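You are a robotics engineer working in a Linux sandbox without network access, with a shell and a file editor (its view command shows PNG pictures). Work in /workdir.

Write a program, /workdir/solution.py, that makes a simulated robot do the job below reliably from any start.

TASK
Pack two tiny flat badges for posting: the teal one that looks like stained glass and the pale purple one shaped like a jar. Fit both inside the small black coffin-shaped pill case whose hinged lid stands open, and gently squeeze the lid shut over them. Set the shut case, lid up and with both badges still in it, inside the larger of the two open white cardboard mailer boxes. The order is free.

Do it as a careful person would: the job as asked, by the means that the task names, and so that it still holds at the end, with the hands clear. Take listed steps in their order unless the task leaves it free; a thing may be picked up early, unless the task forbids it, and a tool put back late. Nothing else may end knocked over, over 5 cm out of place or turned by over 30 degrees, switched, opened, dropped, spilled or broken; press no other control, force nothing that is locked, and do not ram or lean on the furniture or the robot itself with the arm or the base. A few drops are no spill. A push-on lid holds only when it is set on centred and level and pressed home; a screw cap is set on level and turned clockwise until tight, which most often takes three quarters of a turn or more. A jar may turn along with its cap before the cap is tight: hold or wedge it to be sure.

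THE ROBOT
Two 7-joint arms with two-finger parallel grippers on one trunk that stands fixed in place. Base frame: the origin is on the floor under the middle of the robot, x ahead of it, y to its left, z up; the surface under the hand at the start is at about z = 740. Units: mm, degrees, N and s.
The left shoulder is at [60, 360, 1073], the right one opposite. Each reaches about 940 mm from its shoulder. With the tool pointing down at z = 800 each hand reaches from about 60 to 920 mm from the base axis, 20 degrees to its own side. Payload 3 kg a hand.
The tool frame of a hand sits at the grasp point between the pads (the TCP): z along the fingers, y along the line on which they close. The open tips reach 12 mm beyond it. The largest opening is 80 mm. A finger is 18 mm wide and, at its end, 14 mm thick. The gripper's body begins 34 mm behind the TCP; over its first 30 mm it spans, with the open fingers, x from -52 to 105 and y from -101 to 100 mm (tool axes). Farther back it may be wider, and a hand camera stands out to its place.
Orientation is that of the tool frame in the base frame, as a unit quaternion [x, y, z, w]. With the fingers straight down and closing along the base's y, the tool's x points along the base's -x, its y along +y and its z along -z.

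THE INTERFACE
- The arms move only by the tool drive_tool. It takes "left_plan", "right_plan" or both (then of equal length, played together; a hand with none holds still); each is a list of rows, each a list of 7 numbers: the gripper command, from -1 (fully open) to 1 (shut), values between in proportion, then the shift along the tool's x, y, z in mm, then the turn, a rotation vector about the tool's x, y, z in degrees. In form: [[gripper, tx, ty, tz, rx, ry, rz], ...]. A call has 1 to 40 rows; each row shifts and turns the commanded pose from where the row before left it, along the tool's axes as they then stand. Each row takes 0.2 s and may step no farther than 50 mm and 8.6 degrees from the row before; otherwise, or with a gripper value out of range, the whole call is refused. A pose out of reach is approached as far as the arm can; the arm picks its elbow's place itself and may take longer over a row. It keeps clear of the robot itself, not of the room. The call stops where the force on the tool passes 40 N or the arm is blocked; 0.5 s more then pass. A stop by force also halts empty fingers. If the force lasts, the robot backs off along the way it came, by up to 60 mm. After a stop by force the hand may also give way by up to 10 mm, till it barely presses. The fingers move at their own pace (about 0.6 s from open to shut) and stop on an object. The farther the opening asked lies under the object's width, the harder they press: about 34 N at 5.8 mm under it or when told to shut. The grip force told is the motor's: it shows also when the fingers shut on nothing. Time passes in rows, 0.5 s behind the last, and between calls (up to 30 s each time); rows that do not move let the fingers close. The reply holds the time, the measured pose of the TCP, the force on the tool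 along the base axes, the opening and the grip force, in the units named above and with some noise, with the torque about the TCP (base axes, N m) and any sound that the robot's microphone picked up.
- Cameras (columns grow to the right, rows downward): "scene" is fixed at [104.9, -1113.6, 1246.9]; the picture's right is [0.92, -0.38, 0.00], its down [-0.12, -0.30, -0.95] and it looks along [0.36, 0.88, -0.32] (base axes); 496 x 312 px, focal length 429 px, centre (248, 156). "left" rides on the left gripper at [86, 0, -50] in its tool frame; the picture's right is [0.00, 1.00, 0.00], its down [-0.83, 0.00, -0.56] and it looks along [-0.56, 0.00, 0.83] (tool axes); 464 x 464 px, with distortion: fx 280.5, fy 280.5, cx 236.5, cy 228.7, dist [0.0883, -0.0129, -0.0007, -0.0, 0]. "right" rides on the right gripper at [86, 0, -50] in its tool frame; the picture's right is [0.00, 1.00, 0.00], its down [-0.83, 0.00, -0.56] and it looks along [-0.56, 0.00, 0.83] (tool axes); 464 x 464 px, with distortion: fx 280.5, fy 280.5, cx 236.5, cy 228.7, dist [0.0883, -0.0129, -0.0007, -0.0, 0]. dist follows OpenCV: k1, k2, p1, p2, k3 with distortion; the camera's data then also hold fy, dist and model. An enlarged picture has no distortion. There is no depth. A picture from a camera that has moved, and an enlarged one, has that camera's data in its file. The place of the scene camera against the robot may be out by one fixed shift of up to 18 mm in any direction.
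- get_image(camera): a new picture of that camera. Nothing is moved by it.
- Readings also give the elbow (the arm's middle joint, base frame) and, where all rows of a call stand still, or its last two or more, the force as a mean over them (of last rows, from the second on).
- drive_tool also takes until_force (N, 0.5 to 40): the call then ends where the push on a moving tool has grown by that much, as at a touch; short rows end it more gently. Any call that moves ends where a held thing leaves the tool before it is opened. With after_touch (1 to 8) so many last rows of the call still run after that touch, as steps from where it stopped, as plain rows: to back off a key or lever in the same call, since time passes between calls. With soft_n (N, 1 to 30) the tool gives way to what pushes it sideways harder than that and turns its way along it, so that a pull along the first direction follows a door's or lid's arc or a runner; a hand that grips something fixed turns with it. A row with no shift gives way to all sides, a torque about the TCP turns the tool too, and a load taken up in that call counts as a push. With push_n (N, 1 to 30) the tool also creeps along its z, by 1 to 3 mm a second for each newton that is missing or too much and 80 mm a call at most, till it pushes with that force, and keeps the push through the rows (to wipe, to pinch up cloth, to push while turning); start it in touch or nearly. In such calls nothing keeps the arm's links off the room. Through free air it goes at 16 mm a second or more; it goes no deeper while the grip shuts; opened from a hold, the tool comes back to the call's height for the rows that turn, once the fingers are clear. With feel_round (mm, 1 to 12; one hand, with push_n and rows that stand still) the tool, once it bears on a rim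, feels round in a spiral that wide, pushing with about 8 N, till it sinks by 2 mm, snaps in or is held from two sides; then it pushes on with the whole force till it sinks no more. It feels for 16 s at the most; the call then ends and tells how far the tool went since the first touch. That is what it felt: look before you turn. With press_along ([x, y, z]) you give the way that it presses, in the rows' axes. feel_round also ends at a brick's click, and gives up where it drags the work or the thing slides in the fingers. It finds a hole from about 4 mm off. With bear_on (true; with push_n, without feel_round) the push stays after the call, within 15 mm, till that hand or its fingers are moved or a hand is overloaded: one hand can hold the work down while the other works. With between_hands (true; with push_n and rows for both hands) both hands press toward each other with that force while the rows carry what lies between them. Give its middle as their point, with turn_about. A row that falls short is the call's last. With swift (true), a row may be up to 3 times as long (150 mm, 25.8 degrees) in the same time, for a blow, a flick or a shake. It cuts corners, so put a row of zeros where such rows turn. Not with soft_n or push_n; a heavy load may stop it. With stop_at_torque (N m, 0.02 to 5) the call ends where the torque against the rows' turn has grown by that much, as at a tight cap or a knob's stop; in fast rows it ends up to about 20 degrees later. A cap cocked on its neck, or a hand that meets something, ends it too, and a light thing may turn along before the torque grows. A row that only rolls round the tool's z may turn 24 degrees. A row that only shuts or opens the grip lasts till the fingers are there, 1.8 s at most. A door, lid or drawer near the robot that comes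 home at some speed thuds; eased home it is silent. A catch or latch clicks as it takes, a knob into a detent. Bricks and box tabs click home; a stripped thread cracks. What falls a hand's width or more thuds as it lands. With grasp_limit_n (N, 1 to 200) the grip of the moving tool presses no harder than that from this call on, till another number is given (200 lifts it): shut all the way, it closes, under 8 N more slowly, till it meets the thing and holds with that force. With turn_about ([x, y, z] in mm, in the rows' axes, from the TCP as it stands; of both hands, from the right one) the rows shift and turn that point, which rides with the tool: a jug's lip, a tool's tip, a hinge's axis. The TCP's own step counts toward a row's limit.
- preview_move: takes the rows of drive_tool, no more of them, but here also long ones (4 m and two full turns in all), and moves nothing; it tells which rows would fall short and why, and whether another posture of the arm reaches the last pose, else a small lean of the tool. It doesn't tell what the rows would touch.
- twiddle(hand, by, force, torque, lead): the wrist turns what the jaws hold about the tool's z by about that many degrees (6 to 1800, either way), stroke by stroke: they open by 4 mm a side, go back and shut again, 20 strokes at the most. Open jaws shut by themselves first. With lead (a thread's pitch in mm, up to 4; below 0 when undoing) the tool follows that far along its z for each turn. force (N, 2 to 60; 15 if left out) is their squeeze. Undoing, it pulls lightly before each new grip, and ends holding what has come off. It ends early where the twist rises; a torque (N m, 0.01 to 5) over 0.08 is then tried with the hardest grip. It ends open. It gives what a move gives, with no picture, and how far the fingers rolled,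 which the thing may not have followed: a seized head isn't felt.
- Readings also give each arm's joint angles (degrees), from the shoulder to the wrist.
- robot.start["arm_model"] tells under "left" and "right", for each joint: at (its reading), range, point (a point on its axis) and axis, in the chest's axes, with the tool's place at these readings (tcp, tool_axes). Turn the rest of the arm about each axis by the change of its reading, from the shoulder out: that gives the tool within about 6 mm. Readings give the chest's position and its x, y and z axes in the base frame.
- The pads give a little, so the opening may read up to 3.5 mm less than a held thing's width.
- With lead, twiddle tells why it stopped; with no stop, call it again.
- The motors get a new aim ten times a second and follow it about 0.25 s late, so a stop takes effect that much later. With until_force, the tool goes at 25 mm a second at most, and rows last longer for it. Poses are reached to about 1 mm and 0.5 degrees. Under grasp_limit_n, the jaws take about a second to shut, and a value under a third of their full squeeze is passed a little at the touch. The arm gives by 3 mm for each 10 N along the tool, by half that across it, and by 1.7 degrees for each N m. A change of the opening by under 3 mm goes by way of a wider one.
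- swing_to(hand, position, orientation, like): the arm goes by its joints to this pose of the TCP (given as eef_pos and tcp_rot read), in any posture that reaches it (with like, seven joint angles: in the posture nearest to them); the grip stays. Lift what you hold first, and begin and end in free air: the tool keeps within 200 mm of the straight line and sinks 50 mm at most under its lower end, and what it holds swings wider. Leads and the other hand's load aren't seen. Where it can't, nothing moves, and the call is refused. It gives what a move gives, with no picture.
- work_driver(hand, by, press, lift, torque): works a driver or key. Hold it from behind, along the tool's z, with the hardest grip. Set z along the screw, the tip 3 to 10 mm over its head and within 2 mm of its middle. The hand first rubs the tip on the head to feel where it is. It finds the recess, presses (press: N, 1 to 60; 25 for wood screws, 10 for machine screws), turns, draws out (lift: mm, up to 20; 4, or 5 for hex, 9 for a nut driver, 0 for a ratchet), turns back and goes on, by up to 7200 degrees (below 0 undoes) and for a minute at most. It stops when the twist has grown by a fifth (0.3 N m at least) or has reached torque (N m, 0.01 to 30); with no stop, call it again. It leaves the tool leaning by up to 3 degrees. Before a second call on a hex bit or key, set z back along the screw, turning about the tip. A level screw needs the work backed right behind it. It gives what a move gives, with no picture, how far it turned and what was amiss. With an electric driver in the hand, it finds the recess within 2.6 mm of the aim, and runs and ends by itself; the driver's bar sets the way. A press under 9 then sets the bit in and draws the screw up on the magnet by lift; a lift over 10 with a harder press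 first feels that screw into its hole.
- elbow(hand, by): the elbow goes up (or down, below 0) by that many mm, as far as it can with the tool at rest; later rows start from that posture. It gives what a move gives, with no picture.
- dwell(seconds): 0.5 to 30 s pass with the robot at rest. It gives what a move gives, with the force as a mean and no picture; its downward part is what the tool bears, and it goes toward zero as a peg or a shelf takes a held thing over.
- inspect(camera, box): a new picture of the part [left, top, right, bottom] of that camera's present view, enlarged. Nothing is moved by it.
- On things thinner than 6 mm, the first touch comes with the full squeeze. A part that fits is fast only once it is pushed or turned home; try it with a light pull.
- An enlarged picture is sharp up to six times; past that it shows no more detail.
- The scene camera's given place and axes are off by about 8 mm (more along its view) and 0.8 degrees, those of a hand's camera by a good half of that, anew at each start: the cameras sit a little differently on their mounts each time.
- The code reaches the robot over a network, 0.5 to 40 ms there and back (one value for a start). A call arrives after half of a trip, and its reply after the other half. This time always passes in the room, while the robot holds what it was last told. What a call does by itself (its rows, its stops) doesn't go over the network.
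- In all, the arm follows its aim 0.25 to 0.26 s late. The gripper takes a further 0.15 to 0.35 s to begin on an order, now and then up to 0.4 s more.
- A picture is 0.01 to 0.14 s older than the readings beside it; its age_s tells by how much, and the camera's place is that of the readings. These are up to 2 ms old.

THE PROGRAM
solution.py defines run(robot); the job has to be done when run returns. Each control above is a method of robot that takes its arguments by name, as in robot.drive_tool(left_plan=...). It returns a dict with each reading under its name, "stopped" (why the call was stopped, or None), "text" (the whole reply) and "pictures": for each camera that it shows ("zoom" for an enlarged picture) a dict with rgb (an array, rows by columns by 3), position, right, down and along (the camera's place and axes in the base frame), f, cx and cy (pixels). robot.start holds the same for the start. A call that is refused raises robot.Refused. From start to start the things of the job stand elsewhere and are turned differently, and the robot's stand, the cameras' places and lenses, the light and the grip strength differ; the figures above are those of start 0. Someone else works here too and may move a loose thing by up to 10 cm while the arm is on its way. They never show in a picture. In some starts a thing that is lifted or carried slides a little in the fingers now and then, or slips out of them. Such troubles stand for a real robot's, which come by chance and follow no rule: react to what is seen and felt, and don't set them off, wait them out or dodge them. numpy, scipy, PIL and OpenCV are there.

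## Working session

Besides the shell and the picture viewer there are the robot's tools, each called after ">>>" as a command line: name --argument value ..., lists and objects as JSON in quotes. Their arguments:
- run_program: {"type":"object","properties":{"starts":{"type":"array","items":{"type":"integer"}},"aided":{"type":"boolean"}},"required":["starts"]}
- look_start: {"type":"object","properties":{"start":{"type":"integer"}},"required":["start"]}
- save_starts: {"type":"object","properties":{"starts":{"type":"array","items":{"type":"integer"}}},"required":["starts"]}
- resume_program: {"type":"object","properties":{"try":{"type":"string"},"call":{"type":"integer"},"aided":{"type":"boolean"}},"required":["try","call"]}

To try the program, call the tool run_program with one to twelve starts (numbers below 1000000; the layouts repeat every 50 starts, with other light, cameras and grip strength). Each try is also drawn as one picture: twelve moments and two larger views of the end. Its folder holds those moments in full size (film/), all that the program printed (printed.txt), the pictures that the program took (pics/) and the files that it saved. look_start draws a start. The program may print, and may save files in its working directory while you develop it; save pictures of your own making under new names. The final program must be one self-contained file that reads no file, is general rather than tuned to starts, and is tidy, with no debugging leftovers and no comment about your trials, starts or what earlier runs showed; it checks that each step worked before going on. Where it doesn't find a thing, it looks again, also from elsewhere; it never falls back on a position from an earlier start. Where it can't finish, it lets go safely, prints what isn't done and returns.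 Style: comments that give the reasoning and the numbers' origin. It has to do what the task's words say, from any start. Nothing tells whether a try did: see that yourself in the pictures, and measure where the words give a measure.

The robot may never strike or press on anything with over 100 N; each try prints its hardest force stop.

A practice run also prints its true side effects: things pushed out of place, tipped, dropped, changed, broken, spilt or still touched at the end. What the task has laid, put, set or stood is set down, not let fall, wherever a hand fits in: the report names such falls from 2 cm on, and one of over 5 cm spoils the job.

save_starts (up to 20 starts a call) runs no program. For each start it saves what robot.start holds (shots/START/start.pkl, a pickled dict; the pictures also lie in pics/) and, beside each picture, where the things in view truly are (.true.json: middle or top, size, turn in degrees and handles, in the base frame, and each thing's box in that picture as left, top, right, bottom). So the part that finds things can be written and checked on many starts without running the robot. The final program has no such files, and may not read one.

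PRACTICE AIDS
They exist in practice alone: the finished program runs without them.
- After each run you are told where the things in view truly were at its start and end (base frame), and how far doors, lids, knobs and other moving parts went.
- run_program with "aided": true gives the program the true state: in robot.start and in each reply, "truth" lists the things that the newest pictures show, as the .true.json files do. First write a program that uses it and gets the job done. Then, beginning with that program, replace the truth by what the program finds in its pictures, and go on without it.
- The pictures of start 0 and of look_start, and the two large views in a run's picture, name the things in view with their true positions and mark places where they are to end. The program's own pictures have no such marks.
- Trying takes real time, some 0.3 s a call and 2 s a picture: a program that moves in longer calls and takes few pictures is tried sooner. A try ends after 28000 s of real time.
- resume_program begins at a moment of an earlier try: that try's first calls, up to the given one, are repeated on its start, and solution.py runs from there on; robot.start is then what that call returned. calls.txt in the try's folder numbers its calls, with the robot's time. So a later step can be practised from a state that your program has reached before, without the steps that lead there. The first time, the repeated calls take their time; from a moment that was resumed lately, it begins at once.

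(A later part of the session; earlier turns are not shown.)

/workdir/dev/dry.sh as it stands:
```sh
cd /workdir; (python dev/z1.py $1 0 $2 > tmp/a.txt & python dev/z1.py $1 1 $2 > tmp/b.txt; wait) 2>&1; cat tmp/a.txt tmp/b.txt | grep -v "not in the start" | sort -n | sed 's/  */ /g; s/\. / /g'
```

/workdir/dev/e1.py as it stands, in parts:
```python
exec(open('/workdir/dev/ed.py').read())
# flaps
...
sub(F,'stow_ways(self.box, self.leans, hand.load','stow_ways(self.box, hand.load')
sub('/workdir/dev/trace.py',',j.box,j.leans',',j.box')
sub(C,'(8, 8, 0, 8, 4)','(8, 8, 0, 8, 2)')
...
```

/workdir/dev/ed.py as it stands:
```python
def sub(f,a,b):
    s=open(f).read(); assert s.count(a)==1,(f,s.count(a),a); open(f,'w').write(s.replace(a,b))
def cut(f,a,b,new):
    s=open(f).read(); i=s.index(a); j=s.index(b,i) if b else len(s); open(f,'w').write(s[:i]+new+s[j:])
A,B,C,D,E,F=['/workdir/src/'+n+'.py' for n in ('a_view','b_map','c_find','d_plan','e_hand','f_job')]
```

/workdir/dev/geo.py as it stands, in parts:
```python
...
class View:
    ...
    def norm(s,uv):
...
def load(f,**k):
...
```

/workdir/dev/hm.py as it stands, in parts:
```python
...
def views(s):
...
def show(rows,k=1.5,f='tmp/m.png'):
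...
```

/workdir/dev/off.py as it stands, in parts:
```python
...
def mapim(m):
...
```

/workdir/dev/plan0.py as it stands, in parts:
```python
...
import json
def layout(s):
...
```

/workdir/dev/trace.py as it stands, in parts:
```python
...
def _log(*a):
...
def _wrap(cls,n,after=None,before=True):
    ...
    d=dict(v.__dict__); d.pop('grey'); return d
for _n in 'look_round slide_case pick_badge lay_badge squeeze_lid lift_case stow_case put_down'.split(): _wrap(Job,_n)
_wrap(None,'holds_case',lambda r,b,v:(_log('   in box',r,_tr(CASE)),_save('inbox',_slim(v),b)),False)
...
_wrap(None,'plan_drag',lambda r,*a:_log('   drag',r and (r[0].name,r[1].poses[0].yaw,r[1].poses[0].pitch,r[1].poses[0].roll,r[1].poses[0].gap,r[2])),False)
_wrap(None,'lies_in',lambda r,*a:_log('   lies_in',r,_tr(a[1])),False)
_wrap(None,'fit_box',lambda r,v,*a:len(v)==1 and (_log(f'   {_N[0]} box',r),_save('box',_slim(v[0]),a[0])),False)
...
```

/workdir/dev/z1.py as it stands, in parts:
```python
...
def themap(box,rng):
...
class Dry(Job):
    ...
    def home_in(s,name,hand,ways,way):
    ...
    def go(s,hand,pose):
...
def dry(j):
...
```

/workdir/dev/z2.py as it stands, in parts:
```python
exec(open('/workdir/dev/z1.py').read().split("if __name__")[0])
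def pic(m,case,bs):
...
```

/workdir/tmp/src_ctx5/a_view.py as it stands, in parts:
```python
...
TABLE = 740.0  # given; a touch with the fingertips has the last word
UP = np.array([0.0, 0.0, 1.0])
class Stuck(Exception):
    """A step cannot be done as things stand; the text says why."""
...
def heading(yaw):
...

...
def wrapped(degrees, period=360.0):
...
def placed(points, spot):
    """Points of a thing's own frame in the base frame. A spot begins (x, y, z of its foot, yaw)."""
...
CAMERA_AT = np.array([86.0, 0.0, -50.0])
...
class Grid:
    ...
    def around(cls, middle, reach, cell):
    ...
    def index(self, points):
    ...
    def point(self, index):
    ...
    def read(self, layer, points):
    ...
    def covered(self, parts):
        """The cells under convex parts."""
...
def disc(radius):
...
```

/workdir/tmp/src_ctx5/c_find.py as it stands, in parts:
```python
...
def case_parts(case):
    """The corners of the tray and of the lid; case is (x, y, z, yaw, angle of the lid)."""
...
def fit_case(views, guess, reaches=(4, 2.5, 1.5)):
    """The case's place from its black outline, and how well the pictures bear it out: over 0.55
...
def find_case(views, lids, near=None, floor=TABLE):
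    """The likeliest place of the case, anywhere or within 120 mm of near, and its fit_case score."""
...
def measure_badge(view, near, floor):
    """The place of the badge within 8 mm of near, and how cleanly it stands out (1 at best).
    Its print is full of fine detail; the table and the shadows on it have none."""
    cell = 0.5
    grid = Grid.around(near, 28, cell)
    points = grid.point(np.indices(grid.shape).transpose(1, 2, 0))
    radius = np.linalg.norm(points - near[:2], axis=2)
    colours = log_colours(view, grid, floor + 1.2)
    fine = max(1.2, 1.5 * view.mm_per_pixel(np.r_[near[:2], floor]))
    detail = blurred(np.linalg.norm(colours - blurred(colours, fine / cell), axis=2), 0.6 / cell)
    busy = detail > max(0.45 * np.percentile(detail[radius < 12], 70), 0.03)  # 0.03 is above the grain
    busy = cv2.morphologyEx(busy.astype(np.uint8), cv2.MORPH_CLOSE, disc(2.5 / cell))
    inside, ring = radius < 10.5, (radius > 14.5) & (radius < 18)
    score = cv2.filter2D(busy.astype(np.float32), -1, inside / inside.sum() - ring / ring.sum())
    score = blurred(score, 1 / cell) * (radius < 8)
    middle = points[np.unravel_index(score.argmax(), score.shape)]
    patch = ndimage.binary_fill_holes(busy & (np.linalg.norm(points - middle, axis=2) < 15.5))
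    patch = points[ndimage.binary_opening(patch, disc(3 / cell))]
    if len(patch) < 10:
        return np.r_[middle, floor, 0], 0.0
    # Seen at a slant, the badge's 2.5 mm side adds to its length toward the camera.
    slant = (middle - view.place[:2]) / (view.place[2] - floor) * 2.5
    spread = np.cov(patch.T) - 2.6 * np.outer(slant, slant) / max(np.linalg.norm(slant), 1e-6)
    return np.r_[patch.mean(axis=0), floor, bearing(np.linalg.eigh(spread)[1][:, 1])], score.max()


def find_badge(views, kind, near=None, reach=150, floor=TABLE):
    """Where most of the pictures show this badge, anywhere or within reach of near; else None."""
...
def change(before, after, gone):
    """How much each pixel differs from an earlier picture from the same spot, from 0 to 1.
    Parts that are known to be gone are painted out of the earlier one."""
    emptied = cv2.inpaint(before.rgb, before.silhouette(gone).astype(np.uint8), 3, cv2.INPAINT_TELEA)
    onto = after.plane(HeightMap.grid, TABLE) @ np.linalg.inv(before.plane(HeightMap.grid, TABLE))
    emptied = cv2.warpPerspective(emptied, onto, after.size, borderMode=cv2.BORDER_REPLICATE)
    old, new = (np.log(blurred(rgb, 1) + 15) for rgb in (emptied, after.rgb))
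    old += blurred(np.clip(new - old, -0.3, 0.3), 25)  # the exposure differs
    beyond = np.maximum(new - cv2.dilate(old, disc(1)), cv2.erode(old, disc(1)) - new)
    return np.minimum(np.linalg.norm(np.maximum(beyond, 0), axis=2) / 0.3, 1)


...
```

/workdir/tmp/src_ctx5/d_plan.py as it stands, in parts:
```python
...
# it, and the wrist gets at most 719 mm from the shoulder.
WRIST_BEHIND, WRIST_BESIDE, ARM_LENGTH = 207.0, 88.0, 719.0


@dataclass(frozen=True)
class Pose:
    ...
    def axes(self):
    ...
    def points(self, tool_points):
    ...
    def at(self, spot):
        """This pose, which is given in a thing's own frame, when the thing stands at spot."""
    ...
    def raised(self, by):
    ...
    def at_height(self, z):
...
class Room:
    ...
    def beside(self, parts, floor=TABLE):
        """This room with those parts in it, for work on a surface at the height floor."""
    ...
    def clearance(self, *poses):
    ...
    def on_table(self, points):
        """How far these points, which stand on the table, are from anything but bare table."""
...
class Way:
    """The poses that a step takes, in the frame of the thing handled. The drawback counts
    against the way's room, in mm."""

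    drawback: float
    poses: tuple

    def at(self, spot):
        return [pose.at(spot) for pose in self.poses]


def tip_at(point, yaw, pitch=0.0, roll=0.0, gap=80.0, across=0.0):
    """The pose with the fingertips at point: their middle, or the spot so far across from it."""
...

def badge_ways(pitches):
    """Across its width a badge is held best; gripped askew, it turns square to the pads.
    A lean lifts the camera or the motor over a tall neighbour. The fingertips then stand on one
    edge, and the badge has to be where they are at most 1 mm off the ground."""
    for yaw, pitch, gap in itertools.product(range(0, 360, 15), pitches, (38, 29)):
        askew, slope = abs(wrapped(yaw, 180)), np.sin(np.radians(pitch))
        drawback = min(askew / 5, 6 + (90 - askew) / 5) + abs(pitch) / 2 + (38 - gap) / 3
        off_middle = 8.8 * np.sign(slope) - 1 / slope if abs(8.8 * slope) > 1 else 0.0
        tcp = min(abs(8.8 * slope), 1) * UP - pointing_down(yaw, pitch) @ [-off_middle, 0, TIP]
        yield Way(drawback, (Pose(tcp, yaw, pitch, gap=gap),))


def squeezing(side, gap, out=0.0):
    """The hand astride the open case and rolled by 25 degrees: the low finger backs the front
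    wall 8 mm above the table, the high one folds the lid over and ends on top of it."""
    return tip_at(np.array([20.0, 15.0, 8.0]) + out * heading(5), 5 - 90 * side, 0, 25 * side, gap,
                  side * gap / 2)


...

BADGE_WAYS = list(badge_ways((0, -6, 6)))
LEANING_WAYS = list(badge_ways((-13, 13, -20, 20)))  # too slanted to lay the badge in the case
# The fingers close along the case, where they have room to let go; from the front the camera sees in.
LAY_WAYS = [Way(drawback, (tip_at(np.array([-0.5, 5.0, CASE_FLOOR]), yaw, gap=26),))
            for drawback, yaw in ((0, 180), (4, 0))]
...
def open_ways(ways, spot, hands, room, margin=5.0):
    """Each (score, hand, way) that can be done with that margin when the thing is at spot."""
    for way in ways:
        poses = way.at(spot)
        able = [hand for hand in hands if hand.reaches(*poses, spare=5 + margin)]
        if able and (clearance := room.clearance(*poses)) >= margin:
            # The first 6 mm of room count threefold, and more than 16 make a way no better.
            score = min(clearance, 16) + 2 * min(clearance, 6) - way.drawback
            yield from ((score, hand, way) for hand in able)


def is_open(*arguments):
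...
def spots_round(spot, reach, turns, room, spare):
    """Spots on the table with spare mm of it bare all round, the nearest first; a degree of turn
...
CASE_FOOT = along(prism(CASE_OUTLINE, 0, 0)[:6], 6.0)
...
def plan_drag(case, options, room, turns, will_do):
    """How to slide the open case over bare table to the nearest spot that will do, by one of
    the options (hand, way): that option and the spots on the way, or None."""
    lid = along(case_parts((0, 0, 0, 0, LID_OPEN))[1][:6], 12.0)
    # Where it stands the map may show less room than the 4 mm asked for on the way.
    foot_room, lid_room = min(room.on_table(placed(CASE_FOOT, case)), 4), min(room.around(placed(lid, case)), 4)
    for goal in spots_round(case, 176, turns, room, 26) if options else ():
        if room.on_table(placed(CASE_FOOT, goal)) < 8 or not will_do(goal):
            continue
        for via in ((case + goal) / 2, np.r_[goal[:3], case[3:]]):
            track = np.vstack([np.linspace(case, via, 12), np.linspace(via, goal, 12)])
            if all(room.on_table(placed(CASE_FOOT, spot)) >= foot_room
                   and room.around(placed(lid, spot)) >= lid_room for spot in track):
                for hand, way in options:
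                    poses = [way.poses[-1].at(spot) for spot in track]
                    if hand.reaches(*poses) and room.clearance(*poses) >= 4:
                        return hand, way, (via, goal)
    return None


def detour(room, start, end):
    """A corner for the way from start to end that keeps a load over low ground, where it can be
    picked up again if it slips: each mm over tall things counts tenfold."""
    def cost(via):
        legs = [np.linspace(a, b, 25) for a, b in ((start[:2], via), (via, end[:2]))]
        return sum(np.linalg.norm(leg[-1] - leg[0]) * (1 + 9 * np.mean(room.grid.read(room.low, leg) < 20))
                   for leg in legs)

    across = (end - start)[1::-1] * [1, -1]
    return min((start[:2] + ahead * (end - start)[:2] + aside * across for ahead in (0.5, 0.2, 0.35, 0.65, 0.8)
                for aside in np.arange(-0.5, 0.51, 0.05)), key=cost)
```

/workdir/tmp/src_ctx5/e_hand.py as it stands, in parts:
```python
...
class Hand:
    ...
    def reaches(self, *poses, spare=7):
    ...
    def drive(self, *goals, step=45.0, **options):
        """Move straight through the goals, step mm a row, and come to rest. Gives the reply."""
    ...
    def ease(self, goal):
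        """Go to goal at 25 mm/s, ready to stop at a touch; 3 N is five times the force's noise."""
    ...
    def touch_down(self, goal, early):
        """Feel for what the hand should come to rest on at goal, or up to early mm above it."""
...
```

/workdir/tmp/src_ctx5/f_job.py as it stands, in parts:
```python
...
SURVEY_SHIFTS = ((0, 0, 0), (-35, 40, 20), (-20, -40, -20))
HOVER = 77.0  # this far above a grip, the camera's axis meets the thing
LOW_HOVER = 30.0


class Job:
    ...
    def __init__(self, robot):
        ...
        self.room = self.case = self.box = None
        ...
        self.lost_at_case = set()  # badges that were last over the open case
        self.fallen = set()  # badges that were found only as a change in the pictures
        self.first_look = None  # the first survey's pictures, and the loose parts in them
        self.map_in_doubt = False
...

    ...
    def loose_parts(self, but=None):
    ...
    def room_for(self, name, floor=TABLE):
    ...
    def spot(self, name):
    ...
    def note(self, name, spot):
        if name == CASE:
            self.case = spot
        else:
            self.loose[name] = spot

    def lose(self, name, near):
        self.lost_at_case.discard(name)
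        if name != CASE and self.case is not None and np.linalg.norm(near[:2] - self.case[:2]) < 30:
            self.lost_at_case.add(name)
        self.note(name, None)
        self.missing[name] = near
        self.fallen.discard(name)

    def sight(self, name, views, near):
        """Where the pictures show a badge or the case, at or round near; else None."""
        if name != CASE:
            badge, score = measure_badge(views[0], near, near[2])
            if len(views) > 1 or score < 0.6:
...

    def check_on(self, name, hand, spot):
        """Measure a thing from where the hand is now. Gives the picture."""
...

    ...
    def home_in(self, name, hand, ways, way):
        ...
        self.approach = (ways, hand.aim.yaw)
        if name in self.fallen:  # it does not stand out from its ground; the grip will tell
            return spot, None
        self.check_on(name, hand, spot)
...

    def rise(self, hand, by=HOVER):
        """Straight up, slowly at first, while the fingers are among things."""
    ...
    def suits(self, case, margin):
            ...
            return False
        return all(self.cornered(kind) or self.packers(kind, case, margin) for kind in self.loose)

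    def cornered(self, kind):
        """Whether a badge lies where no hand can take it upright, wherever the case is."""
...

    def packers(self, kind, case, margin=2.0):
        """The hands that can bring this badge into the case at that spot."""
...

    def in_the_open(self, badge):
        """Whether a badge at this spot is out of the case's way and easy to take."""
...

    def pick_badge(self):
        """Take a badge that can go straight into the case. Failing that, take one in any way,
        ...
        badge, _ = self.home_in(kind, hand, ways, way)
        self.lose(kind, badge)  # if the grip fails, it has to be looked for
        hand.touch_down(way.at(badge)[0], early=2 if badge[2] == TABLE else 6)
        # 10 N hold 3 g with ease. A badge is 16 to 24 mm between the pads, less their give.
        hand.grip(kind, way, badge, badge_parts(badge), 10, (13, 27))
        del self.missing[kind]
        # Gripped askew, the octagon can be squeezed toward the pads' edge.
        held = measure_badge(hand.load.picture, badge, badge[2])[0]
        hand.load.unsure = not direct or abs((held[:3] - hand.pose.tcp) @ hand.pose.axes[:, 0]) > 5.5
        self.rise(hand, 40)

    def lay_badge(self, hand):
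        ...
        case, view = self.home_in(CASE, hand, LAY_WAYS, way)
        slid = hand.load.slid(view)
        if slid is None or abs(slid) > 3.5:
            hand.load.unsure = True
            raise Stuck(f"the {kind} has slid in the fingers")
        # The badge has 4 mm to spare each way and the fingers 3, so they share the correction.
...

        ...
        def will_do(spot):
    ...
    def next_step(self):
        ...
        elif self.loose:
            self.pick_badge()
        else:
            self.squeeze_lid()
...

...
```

View /workdir/tmp/m.png

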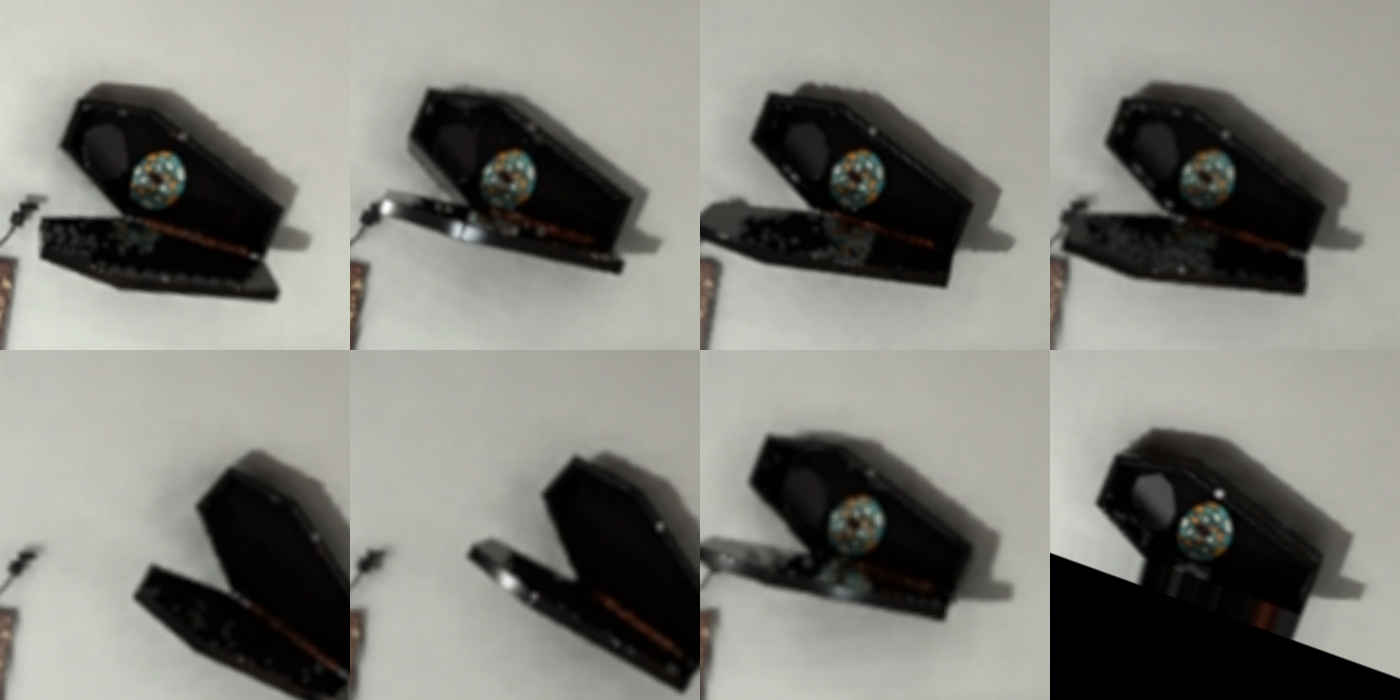

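```bash
cd /workdir && cat > /tmp/p1.py <<'E'
exec(open('/workdir/dev/ed.py').read())
# --- finding
sub(C,'''    Its print is full of fine detail; the table and the shadows on it have none."""''',
'''    Its print and its edge are fine detail; the table and the shadows on it have none."""''')
sub(C,'''    busy = cv2.morphologyEx(busy.astype(np.uint8), cv2.MORPH_CLOSE, disc(2.5 / cell))
''','''    busy = ndimage.binary_fill_holes(cv2.morphologyEx(np.uint8(busy), cv2.MORPH_CLOSE, disc(2.5 / cell)))
''')
sub(C,'''    patch = ndimage.binary_fill_holes(busy & (np.linalg.norm(points - middle, axis=2) < 15.5))
''','''    patch = busy & (np.linalg.norm(points - middle, axis=2) < 15.5)
''')
sub(C,'''    beyond = np.maximum(new - cv2.dilate(old, disc(1)), cv2.erode(old, disc(1)) - new)
''','''    # Shadows come and go: they take up to half the light, of all colours alike.
    old += np.clip((new - old).mean(axis=2, keepdims=True), -0.7, 0.7)
    beyond = np.maximum(new - cv2.dilate(old, disc(1)), cv2.erode(old, disc(1)) - new)
''')
# --- ways
sub(D,'''    """The poses that a step takes, in the frame of the thing handled. The drawback counts
    against the way's room, in mm."""

    drawback: float
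    poses: tuple
''','''    """The poses that a step takes, in the frame of the thing handled, and points on the lines
    of sight that it needs. The drawback counts against the way's room, in mm."""

    drawback: float
    poses: tuple
    sight: np.ndarray = None
''')
cut(D,'def badge_ways(pitches):','def squeezing(','''def standing(point, yaw, pitch, gap):
    """The pose with the fingertips over point and their lower edge on its level."""
    return tip_at(point + 8.8 * abs(np.sin(np.radians(pitch))) * UP, yaw, pitch, gap=gap)


def badge_ways():
    """Square across its width a badge holds; gripped askew, it can shoot out of the fingers.
    A slight lean lifts the camera or the motor over a tall neighbour."""
    rim = np.array([13 * heading(angle) + 5 * UP for angle in range(0, 360, 45)])
    for yaw, askew, pitch, gap in itertools.product((0, 180), (0, -15, 15), (0, -5, 5), (38, 29)):
        pose = standing(np.zeros(3), yaw + askew, pitch, gap)
        sight = np.linspace(rim, pose.raised(LOW_HOVER).points(CAMERA_AT), 16).reshape(-1, 3)
        yield Way(abs(askew) / 5 + abs(pitch) / 2 + (38 - gap) / 3, (pose,), sight)


def nudge_ways():
    """The shut fingers on top of a badge; beside a wall they may overlap it by a third only."""
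    for yaw, pitch, off in itertools.product(range(0, 360, 15), (0, -4, 4), (0, -6, 6, -11, 11)):
        yield Way(abs(pitch) / 2 + abs(off), (standing(off * heading(yaw) + 2.5 * UP, yaw, pitch, 0),))


''')
cut(D,'BADGE_WAYS = list','# The fingers close along the case','''BADGE_WAYS, NUDGE_WAYS = list(badge_ways()), list(nudge_ways())
''')
sub(D,'''        if able and (clearance := room.clearance(*poses)) >= margin:
            # The first 6 mm of room count threefold, and more than 16 make a way no better.
            score = min(clearance, 16) + 2 * min(clearance, 6) - way.drawback
            yield from ((score, hand, way) for hand in able)
''','''        if not able or (clearance := room.clearance(*poses)) < margin:
            continue
        if way.sight is None or room.around(placed(way.sight, spot)) >= min(margin, 6):
            # The first 6 mm of room count threefold, and more than 16 make a way no better.
            score = min(clearance, 16) + 2 * min(clearance, 6) - way.drawback
            yield from ((score, hand, way) for hand in able)
''')
sub(D,'''WRIST_BEHIND, WRIST_BESIDE, ARM_LENGTH = 207.0, 88.0, 719.0
''','''WRIST_BEHIND, WRIST_BESIDE, ARM_LENGTH = 207.0, 88.0, 719.0
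HOVER = 77.0  # this far above a grip, the camera's axis meets the thing
LOW_HOVER = 30.0  # the fingertips are still clear of the case's rim
''')
sub(F,'''HOVER = 77.0  # this far above a grip, the camera's axis meets the thing
LOW_HOVER = 30.0
''','')
sub(D,'''        if room.on_table(placed(CASE_FOOT, goal)) < 8 or not will_do(goal):
            continue
''','''        within_play = np.linalg.norm((goal - case)[:4] * [1, 1, 0, 0.5]) < 15  # the fingers would not move it
        if within_play or room.on_table(placed(CASE_FOOT, goal)) < 8 or not will_do(goal):
            continue
''')
sub(D,'''def detour(room, start, end):''','''def plan_nudge(badge, options, room, packers):
    """The stroke, by one of the options (hand, way), that leaves a badge easiest to take, and best
    by one of the packers: that option and the goal, or None. A badge lags behind the fingertips
    by a tenth of the way, so that it would be left behind by strokes much over 30 mm."""
    hands = {hand for hand, _ in options} | set(packers)

    def worth(goal):
        scores = [score + 10 * (hand in packers) for score, hand, _ in open_ways(BADGE_WAYS, goal, hands, room, 6)]
        return max(scores, default=0) + room.on_table(goal[None, :3]) / 5 - abs(goal[3] - badge[3]) / 30

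    least = min(room.on_table(badge[None, :3]), 10)
    for goal in sorted(spots_round(badge, 24, range(-60, 61, 20), room, 14), key=worth, reverse=True):
        track = np.linspace(badge, goal, 8)
        for hand, way in options if room.on_table(track[:, :3]) >= least else ():
            poses = [way.at(spot)[0] for spot in track]
            if hand.reaches(*poses) and all(room.clearance(pose) >= 2 for pose in poses[::-1]):
                return hand, way, goal
    return None


def detour(room, start, end):''')
# --- job
sub(F,'''        self.fallen = set()  # badges that were found only as a change in the pictures
''','''        self.fallen = set()  # badges that were found only as a change, and may lie face down
''')
sub(F,'''        self.missing[name] = near
        self.fallen.discard(name)
''','''        self.missing[name] = near
''')
cut(F,'''        if name != CASE:
            badge, score = measure_badge(views[0]''','''    def check_on''','''        if name == CASE:
            case, score = fit_case(views, near)
            if score < 0.8:  # the shut case fits nearly as well end for end, so the near fit has a lead
                case, score = max((case, score), find_case(views, [near[4]], near, near[2]),
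                                  key=lambda fit: fit[1] + 0.1 * (fit[0] is case and score > 0.54))
            return case if score > 0.54 else None
        if len(views) > 1:
            return find_badge(views, name, near)
        badge, score = measure_badge(views[0], near, near[2])
        # One picture gives the turn of so round a thing to 10 degrees only.
        if abs(wrapped(badge[3] - near[3], 180)) < 25:
            badge[3] = near[3]
        return badge if score > 0.6 else None

''')
sub(F,'''        if name in self.fallen:  # it does not stand out from its ground; the grip will tell
''','''        if name != CASE and spot[2] > TABLE:  # it does not stand out from its ground; the grip will tell
''')
cut(F,'''    def pick_badge(self):''','''        self.lose(kind, badge)  # if the grip''','''    def fetch_badge(self):
        """Take a badge that can go straight into the case, or else one that the other hand can
        put down in the open. Failing that, one has to be nudged out of its corner."""
        choices = [(kind, self.packers(kind, self.case)) for kind in self.loose]
        choices += [(kind, self.hands) for kind, badge in self.loose.items() if not self.in_the_open(badge)]
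        for kind, hands in choices:
            for hand, way in self.options(kind, BADGE_WAYS, self.loose[kind], hands, 3.0):
                return self.pick_badge(kind, hand, way)
        return self.nudge_badge(next(iter(self.loose)))

    def nudge_badge(self, kind):
        badge = self.loose[kind]
        packers = [hand for hand in self.hands if is_open(LAY_WAYS, self.case, [hand], self.room, 2.0)]
        options = self.options(kind, NUDGE_WAYS, badge, self.hands, 2.0)[:24]
        plan = plan_nudge(badge, options, self.room_for(kind), packers)
        if plan is None or badge[2] > TABLE:
            self.map_in_doubt = True
            raise Stuck(f"no hand has room at the {kind}")
        hand, way, goal = plan
        pose = way.at(badge)[0]
        self.go(hand, pose.raised(LOW_HOVER))
        self.approach = (NUDGE_WAYS, hand.aim.yaw)
        self.lose(kind, badge)  # afterwards it is measured anew
        hand.touch_down(pose, early=2)
        if hand.pose.tcp[2] > pose.tcp[2] - 1.9:  # else the fingertips stand on the bare table
            hand.drive(replace(way.at(goal)[0].at_height(hand.aim.tcp[2])), step=3, push_n=5)
        self.rise(hand)

    def pick_badge(self, kind, hand, way):
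        direct = hand in self.packers(kind, self.case)
        badge, _ = self.home_in(kind, hand, BADGE_WAYS, way)
''')
sub(F,'''        # 10 N hold 3 g with ease. A badge is 16 to 24 mm between the pads, less their give.
''','''        # 10 N hold 3 g with ease. A badge is 19 to 24 mm between the pads, less their give.
''')
sub(F,'''        # Gripped askew, the octagon can be squeezed toward the pads' edge.
        held = measure_badge(hand.load.picture, badge, badge[2])[0]
        hand.load.unsure = not direct or abs((held[:3] - hand.pose.tcp) @ hand.pose.axes[:, 0]) > 5.5
''','''        held = measure_badge(hand.load.picture, badge, badge[2])[0] if badge[2] == TABLE else badge
        off_middle = abs((held[:3] - hand.pose.tcp) @ hand.pose.axes[:, 0]) > 5.5
        hand.load.unsure = off_middle or not direct
''')
sub(F,'''        slid = hand.load.slid(view)
        if slid is None or abs(slid) > 3.5:''','''        slid = hand.load.slid(view)
        if slid is None and kind in self.fallen:  # its back is plain
            slid = 0.0
        if slid is None or abs(slid) > 3.5:''')
sub(F,'''            self.pick_badge()
''','''            self.fetch_badge()
''')
sub(F,"replace(way.at(goal)[0].at_height(hand.aim.tcp[2]))","way.at(goal)[0].at_height(hand.aim.tcp[2])")
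E
python /tmp/p1.py && cat dev/z1.py
```

```text
# kinematic dry run of the decision loop on shifted real maps
exec(open('/workdir/dev/plan0.py').read())
MAPS=sorted(glob.glob('/workdir/tmp/sv_*.pkl'))
def themap(box,rng):
    c=[ld(f) for f in MAPS]; d=np.array([np.abs(x[4][0]-box[0])+.3*np.abs(x[4][1]-box[1])+rng.random()*20 for x in c]); top,bare,_,_,b=c[d.argmin()]
    sh=np.rint((box[:2]-b[:2])/2).astype(int)
    m=HeightMap.__new__(HeightMap); m.top=ndimage.shift(top,sh,order=0,mode='nearest'); m.bare=ndimage.shift(bare,sh,order=0,mode='nearest'); return m
class Dry(Job):
    def __init__(s,case,bs,box,m,rng):
        super().__init__(types.SimpleNamespace(start=ld('/workdir/shots/3/start.pkl')))
        s.case,s.box,s.room,s.rng,s.log=case,box,Room(m),rng,[]; s.loose=dict(zip((TEAL,JAR),bs))
    def survey(s): s.surveys+=1; s.map_in_doubt=False; s.log.append('survey')
    def slide_case(s,ways,hand,way,track):
        g=track[-1].copy(); d=g[:2]-s.case[:2]; n=np.linalg.norm(d)
        if ways is HOOK_WAYS: g[:2]-=d/n*min(n,12)+s.rng.normal(0,3,2); g[3]+=s.rng.normal(0,min(n/2,18))
        else: g[:2]+=s.rng.normal(0,2,2); g[3]+=s.rng.normal(0,1.5)
        s.log.append(f"{'hook' if ways is HOOK_WAYS else 'cage'}{n:.0f}"); s.case=g
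    def home_in(s,name,hand,ways,way):
        s.log.append({id(BADGE_WAYS):'pick',id(LEANING_WAYS):'LEAN',id(LAY_WAYS):'lay',id(SQUEEZE_WAYS):'sq',id(LIFT_WAYS):'lift'}[id(ways)]+hand.name[0].upper()+'%d'%min(s.room_for(name).clearance(*way.at(s.spot(name))),99))
        raise Fin(name,hand,ways,way)
    def go(s,hand,pose):
        s.log.append('PUT'); raise Fin('put',hand,pose,None)
class Fin(Exception): pass
def dry(j):
    for _ in range(22):
        try: j.next_step()
        except Stuck as e: j.log.append('!'+str(e)[-10:])
        except Fin as f:
            name,hand,ways,way=f.args
            if name=='put':
                l=hand.load; p=l.way.poses[0]; yaw=ways.yaw-p.yaw; xy=(ways.tcp-turn('z',yaw)@p.tcp)[:2]
                j.note(l.name,np.r_[xy,740,yaw,l.origin[4:]]); hand.load=None
            elif ways is LAY_WAYS: del j.loose[hand.load.name]; hand.load=None
            elif ways is SQUEEZE_WAYS: j.shut=True; j.case[4]=0
            elif ways is LIFT_WAYS:
                if hand is j.right: return True
                hand.load=Load(CASE,way,j.case,None,0,None); j.case=None
            else:
                direct=hand in j.packers(name,j.case) and ways is BADGE_WAYS
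                hand.load=Load(name,way,j.loose[name],None,0,None,not direct); j.loose[name]=None
        if j.surveys>1: return False
    return False
def moved(spot,foot,room,rng):
    for _ in range(300):
        s=spot.copy(); s[:2]+=heading(rng.uniform(0,360))[:2]*rng.uniform(50,100); s[3]+=rng.uniform(-30,30)
        if room.on_table(placed(foot,s))>8: return s
    return spot
if __name__=='__main__':
  mode,part=sys.argv[1],int(sys.argv[2]); seed=int(sys.argv[3]) if len(sys.argv)>3 else 0
  for s in range(part,40,2):
    rng=np.random.default_rng(s+100*seed); case,bs,box=layout(s)
    if len(bs)<2: print(s,'badge not in the start pictures'); bs=(bs+[np.array([box[0]-340,box[1]-20,740,0.])])[:2]
    m=themap(box,rng); j=Dry(case,bs,box,m,rng)
    if mode=='case': j.case=moved(case,np.vstack([CASE_FOOT,along(case_parts((0,0,0,0,115))[1][:6],8)*[1,1,0]]),j.room_for(CASE),rng)
    if mode=='badge':
        for k in j.loose: j.loose[k]=moved(j.loose[k],along(block((-12,12),(-9,9),[0]),6),j.room_for(k),rng)
    t=time.time(); c=j.case.round()[[0,1,3]]; ok=dry(j); print(s,'ok' if ok else 'FAIL',c,f'{time.time()-t:.0f}s',*j.log,flush=True)
```

```bash
cd /workdir && cat > /tmp/p2.py <<'E'
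exec(open('/workdir/dev/ed.py').read())
sub(F,'''        if hand.pose.tcp[2] > pose.tcp[2] - 1.9:  # else the fingertips stand on the bare table
            hand.drive(way.at(goal)[0].at_height(hand.aim.tcp[2]), step=3, push_n=5)
''','''        if hand.pose.tcp[2] < pose.tcp[2] - 1.9:  # the bare table is 2.5 lower, the thinner badge 0.5
            raise Stuck(f"the {kind} is not under the fingertips")
        hand.drive(way.at(goal)[0].at_height(hand.aim.tcp[2]), step=3, push_n=5)
''')
sub(F,'''        self.lost_at_case.discard(name)
        if name != CASE and self.case''','''        if name != CASE and self.case''')
sub(F,'''        del self.missing[kind]
''','''        del self.missing[kind]
        self.lost_at_case.discard(kind)
''')
Z='/workdir/dev/z1.py'
sub(Z,"id(LEANING_WAYS):'LEAN',","")
sub(Z,'''    def go(s,hand,pose):''','''    def nudge_badge(s,kind):
        b=s.loose[kind]; packers=[h for h in s.hands if is_open(LAY_WAYS,s.case,[h],s.room,2.0)]
        plan=plan_nudge(b,s.options(kind,NUDGE_WAYS,b,s.hands,2.0)[:24],s.room_for(kind),packers)
        if plan is None: s.map_in_doubt=True; raise Stuck('no nudge@%d,%d d%d'%(b[0],b[1],s.room.on_table(b[None,:3])))
        g=plan[2]; s.log.append(f"NUDGE{plan[0].name[0].upper()}{np.linalg.norm((g-b)[:2]):.0f}/{g[3]-b[3]:.0f}"); n=b+0.88*(g-b); n[:2]+=s.rng.normal(0,1.5,2); s.loose[kind]=n
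    def go(s,hand,pose):''')
sub(Z,"s.log.append('!'+str(e)[-10:])","s.log.append('!'+str(e)[-20:])")
sub(Z,'''    t=time.time();''','''    if mode=='corner':
        for k in j.loose:
            r=j.room_for(k); c=np.argwhere((r.table>11)&(r.table<30)); c=r.grid.point(c)
            c=c[(c[:,0]<box[0]-90)&(c[:,1]>box[1]-250)&(c[:,1]<box[1]+300)]
            for _ in range(99):
                b=np.r_[c[rng.integers(len(c))],740,rng.uniform(0,180)]
                if r.around(b[None,:3]+[0,0,1])>12: break
            j.loose[k]=b
    t=time.time();''')
T='/workdir/dev/trace.py'
sub(T,"slide_case pick_badge","slide_case nudge_badge pick_badge")
sub(T,"_wrap(None,'lies_in'","_wrap(None,'plan_nudge',lambda r,*a:_log('   nudge',r and (r[0].name,r[1].poses[0].yaw,r[1].poses[0].pitch,r[1].drawback,r[2])),False)\n_wrap(Job,'home_in',lambda r,j,name,h,ways,w:ways is BADGE_WAYS and _log('   way',w.poses[0].yaw,w.poses[0].pitch,w.poses[0].gap),False)\n_wrap(None,'lies_in'")
E
python /tmp/p2.py && cat dev/plan0.py && time sh dev/dry.sh plain
```

```text
Traceback (most recent call last):
  File "/tmp/p2.py", line 22, in <module>
    sub(Z,"s.log.append('!'+str(e)[-10:])","s.log.append('!'+str(e)[-20:])")
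    ~~~^^^^^^^^^^^^^^^^^^^^^^^^^^^^^^^^^^^^^^^^^^^^^^^^^^^^^^^^^^^^^^^^^^^^^
  File "<string>", line 2, in sub
AssertionError: ('/workdir/dev/z1.py', 0, "s.log.append('!'+str(e)[-10:])")
```

```bash
cd /workdir && python - <<'E'
s=open('/tmp/p2.py').read()
i=s.index("sub(Z,\"s.log.append('!'"); s=s[:s.index('sub(F')]+"Z='/workdir/dev/z1.py'\n"+s[i:].replace("s.log.append('!'","j.log.append('!'")
exec(s)
E
time sh dev/dry.sh plain
```

```text
0 ok [564 122 -6.] 0s cage16 pickR16 layR37 pickR66 layR37 sqL11 liftR43
1 ok [541 58 -2.] 0s pickL29 layL37 pickR16 layR37 sqL19 liftR12
2 ok [636 86 173.] 0s pickR30 layR22 pickR26 layR22 sqR30 liftR15
3 ok [628 120 -65.] 4s cage23 NUDGER34/40 pickR15 layR11 NUDGER34/-60 pickL25 layL11 sqR18 liftR43
4 ok [511 116 1.] 0s cage11 pickR23 layR31 pickR66 layR31 sqL40 liftR24
5 ok [517 89 -48.] 2s cage16 pickL56 layL18 NUDGEL34/20 pickL18 layL18 sqL18 liftR35
6 ok [ 554 178 -101.] 0s pickL29 layL30 pickR15 layR30 sqR8 liftR32
7 ok [718 64 62.] 7s hook45 hook25 cage40 pickR15 layR11 pickR64 layR11 sqR14 liftR17
8 ok [653 181 32.] 0s cage29 pickR99 layR23 pickR66 layR23 sqL13 liftR21
9 ok [570 124 -97.] 2s hook34 cage25 pickR66 layR17 NUDGER24/40 pickR16 layR17 sqR10 liftR24
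10 ok [ 602 43 -139.] 3s hook25 pickL10 layL7 NUDGEL29/0 pickL18 layL7 sqR18 liftR7
11 ok [610 83 -18.] 0s hook33 cage25 pickR66 layR28 sqL14 liftR36
12 ok [ 724 143 -146.] 0s hook36 cage47 pickR28 layR15 pickR14 layR15 sqR25 liftR19
13 ok [746 106 -20.] 0s hook72 cage29 pickR33 layR29 pickL12 layL29 sqL15 liftR33
14 ok [689 85 129.] 3s hook25 pickL38 layL17 NUDGER8/40 pickR19 layR17 sqR19 liftR8
15 ok [661 122 123.] 0s pickR37 layR29 pickR64 layR29 sqR28 liftR19
16 ok [556 71 86.] 0s hook43 pickR24 layR8 pickR62 layR8 sqR41 liftR35
17 ok [720 150 -7.] 0s hook51 cage25 pickR20 layR25 pickR70 layR25 sqL15 liftR31
18 ok [589 94 -10.] 0s pickR20 layR39 pickR62 layR39 sqL17 liftR14
19 ok [ 608 137 -165.] 0s cage16 pickL72 layL20 pickR63 layR20 sqR18 liftR17
20 ok [630 86 4.] 3s hook36 cage16 pickR82 layR18 NUDGER29/-20 pickR15 layR18 sqL10 liftR29
21 ok [545 153 -26.] 0s cage18 pickR14 layR25 pickR45 layR25 sqL33 liftR18
22 ok [ 567 90 -118.] 2s hook29 cage18 pickR16 layR23 NUDGEL29/40 pickL13 layL23 sqR18 liftR28
23 ok [637 132 73.] 0s cage11 pickR64 layR18 sqL12 liftR31
24 FAIL [607 124 69.] 5s cage18 pickR70 layR19 !no nudge@545,75 d62 survey !no nudge@545,75 d62 survey
25 ok [607 129 122.] 0s pickR59 layR10 pickR66 layR10 sqR45 liftR8
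26 ok [ 637 112 -183.] 0s cage18 pickL74 layL17 pickR34 layR17 sqR26 liftR17
27 ok [607 193 -62.] 0s hook34 cage32 pickR42 layR24 pickR66 layR24 sqR18 liftR30
28 ok [ 566 131 -173.] 0s cage8 pickR28 layR31 pickR32 layR31 sqR18 liftR18
29 ok [ 612 113 -110.] 0s hook29 cage8 pickR10 layR10 pickR18 layR10 sqL29 liftR15
30 ok [ 606 107 -132.] 3s cage16 pickR16 layR15 NUDGER25/-40 pickL18 layL15 sqR18 liftR20
31 ok [691 169 -18.] 0s hook91 cage18 pickL75 layL20 pickR7 layR25 sqL14 liftR34
32 ok [553 74 154.] 0s cage25 pickR14 layR12 pickR43 layR12 sqR15 liftR41
33 ok [656 173 -47.] 0s cage29 pickR39 layR26 pickR64 layR26 sqL17 liftR17
34 ok [655 47 -13.] 3s hook40 cage16 pickR24 layR17 NUDGEL34/0 pickL14 layL17 sqL16 liftR32
35 ok [671 107 -39.] 2s cage18 pickL34 layL19 NUDGEL34/0 pickR15 layR19 sqL15 liftR26
36 ok [675 152 -19.] 0s hook51 cage24 pickR8 layR18 pickR35 layR18 sqL10 liftR35
37 ok [ 557 48 -103.] 0s hook36 cage18 pickR43 layR17 pickL4 layL17 sqR18 liftR19
38 ok [ 631 147 -111.] 0s pickL80 layL29 pickR11 layR29 sqR24 liftR33
39 ok [657 68 99.] 2s pickR38 layR23 NUDGER29/-20 pickR18 layR23 sqR20 liftR30
real	0m25.515s
user	0m47.405s
sys	0m0.348s
```

```bash
cd /workdir && cat > dev/a3.py <<'E'
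exec(open('/workdir/dev/z1.py').read().split("if __name__")[0])
ims=[]
for s in map(int,sys.argv[1:]):
    rng=np.random.default_rng(s); case,bs,box=layout(s); m=themap(box,rng); j=Dry(case,bs,box,m,rng)
    dry(j); print(j.log,j.case,j.loose)
    im=mapim(m)[::-1,::-1].copy(); im[m.grid.covered(case_parts(case))]=(120,60,120); im[m.grid.covered(j.loose_parts())]=(255,255,255)
    for k,b in j.loose.items(): print(k,j.cornered(k),[(round(sc),h.name,w.poses[0].yaw+b[3]) for sc,h,w in open_ways(NUDGE_WAYS,b,j.hands,j.room,2)][::12])
    ims.append(im[::-1,::-1][60:330,20:360])
show([ims],2)
E
python dev/a3.py 24
```

```text
['cage18', 'pickR70', 'layR19', '!no nudge@545,75 d62', 'survey', '!no nudge@545,75 d62', 'survey'] [596.44 109.93 740.    67.71 115.  ] {'jar badge': array([545.,  75., 740., -85.])}
jar badge True [(-7, 'right', np.float64(-55.0)), (25, 'right', np.float64(-40.0)), (22, 'right', np.float64(-25.0)), (20, 'right', np.float64(-25.0)), (17, 'right', np.float64(-10.0)), (15, 'right', np.float64(-10.0)), (26, 'right', np.float64(5.0)), (22, 'right', np.float64(20.0)), (20, 'right', np.float64(20.0)), (17, 'right', np.float64(35.0)), (-7, 'right', np.float64(125.0)), (19, 'right', np.float64(140.0)), (17, 'left', np.float64(155.0)), (25, 'left', np.float64(155.0)), (22, 'left', np.float64(170.0)), (20, 'left', np.float64(170.0)), (15, 'left', np.float64(170.0)), (26, 'left', np.float64(185.0)), (20, 'left', np.float64(185.0)), (22, 'left', np.float64(200.0)), (15, 'left', np.float64(200.0)), (21, 'left', np.float64(215.0)), (11, 'left', np.float64(215.0))]
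```

View /workdir/tmp/m.png

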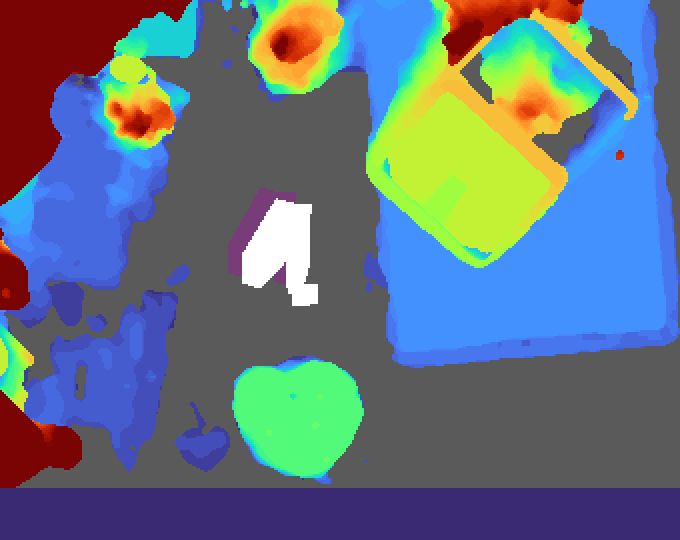

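```bash
cd /workdir && cat > /tmp/p3.py <<'E'
exec(open('/workdir/dev/ed.py').read())
cut(F,'''        return all(self.cornered(kind) or self.packers''','''    def packers(''','''        return all(self.packers(kind, case, margin) or self.wants_nudge(kind, case) for kind in self.loose)

    def wants_nudge(self, kind, case):
        """Whether a badge cannot be gripped wherever the case is, but can be nudged with it at that spot."""
        badge = self.loose[kind]
        return (badge is not None and not is_open(BADGE_WAYS, badge, self.hands, self.room, 4)
                and is_open(NUDGE_WAYS, badge, self.hands, self.room.beside(case_parts(case)), 4))

''')
E
python /tmp/p3.py; time sh dev/dry.sh plain | grep "FAIL\|NUDGE.*NUDGE\|^24\|PUT"; time sh dev/dry.sh badge | grep "FAIL\|NUDGE.*NUDGE\|PUT"; time sh dev/dry.sh case | grep "FAIL\|NUDGE.*NUDGE\|PUT";  time sh dev/dry.sh corner
```

```text
3 ok [628 120 -65.] 4s cage23 NUDGER34/40 pickR15 layR11 NUDGER34/-60 pickL25 layL11 sqR18 liftR43
24 ok [607 124 69.] 3s cage0 pickR70 layR18 NUDGER29/-60 pickR12 layR24 sqR18 liftR30
7 ok [718 64 62.] 5s hook41 cage8 pickR33 layR13 NUDGEL8/0 NUDGEL8/0 cage8 pickR4 layR19 sqR40 liftR18
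29 ok [ 612 113 -110.] 6s hook29 hook25 cage24 NUDGER34/0 pickR18 layR12 NUDGEL25/-60 pickR13 layR12 sqR12 liftR27
3 ok [623 65 -71.] 5s cage36 NUDGER34/40 pickR15 layR32 NUDGER34/-60 pickL23 layL32 sqL16 liftR14
Still running in the background as job /tmp/bash_jobs.1000/629322c04fcf (pid 3181).
real	0m23.531s
user	0m46.241s
sys	0m0.245s

real	0m26.699s
user	0m45.229s
sys	0m0.201s

real	0m28.612s
user	0m51.697s
sys	0m0.208s
```

```bash
cd /workdir && kill -- -$(cat /tmp/bash_jobs.1000/629322c04fcf/pid); cat tmp/a.txt tmp/b.txt | grep -v "not in" | sort -n | cut -c1-260
```

```text
0 ok [564. 122.  -6.] 5s cage16 NUDGEL34/20 pickR21 layR35 NUDGER34/20 pickR18 layR35 sqL9 liftR42
1 ok [541.  58.  -2.] 5s NUDGER34/0 pickR19 layR37 NUDGER24/20 pickR16 layR37 sqL19 liftR12
2 ok [636.  86. 173.] 2s pickR28 layR22 NUDGER34/40 pickR14 layR22 sqR30 liftR15
3 ok [628. 120. -65.] 0s cage23 pickR6 layR15 pickR9 layR15 sqR15 liftR36
4 ok [511. 116.   1.] 5s cage11 pickR16 layR34 NUDGER25/0 NUDGER16/0 cage29 pickR4 layR23 sqL22 liftR17
5 ok [517.  89. -48.] 0s cage16 pickR45 layR20 pickR88 layR20 sqL18 liftR25
6 ok [ 554.  178. -101.] 3s NUDGER34/0 pickR15 layR30 NUDGER34/0 pickR16 layR30 sqR8 liftR32
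7 ok [718.  64.  62.] 0s hook41 cage8 pickR19 layR13 pickR72 layR13 sqR13 liftR14
8 ok [653. 181.  32.] 0s cage29 pickR22 layR19 pickR99 layR19 sqL15 liftR21
9 ok [570. 124. -97.] 0s hook34 cage11 pickR88 layR28 pickR39 layR28 sqL20 liftR15
10 ok [ 602.   43. -139.] 2s hook25 cage16 pickR99 layR15 NUDGEL29/-20 pickR5 layR15 sqR18 liftR32
11 ok [610.  83. -18.] 0s hook33 cage23 pickL4 layL38 sqL14 liftR41
12 ok [ 724.  143. -146.] 0s hook36 cage57 pickR8 layR30 pickR14 layR30 sqR26 liftR14
13 FAIL [746. 106. -20.] 315s hook72 NUDGER25/-40 pickR12 layR15 !no nudge@669,17 d16 survey !no nudge@669,17 d16 survey
14 ok [689.  85. 129.] 0s hook25 pickR4 layR22 pickR16 layR22 sqR36 liftR13
15 ok [661. 122. 123.] 4s NUDGER18/0 pickR16 layR29 NUDGEL34/20 pickR20 layR29 sqR28 liftR19
16 ok [556.  71.  86.] 2s hook43 pickR99 layR11 NUDGER34/-40 pickR18 layR11 sqR43 liftR39
17 ok [720. 150.  -7.] 2s hook51 hook25 pickR40 layR15 NUDGER34/0 pickR17 layR15 sqL11 liftR16
18 ok [589.  94. -10.] 2s cage40 pickR6 layR29 NUDGER34/-40 pickR14 layR29 sqL15 liftR37
19 ok [ 608.  137. -165.] 1s cage16 pickR22 layR20 NUDGEL24/60 pickR15 layR20 sqR18 liftR17
20 ok [630.  86.   4.] 0s hook36 cage11 pickR14 layR21 pickR6 layR21 sqL21 liftR34
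22 ok [ 567.   90. -118.] 2s hook29 cage25 pickR49 layR22 NUDGER29/-40 pickR13 layR22 sqR12 liftR16
24 ok [607. 124.  69.] 2s cage18 pickR18 layR18 NUDGER25/20 pickR10 layR18 sqL11 liftR38
```

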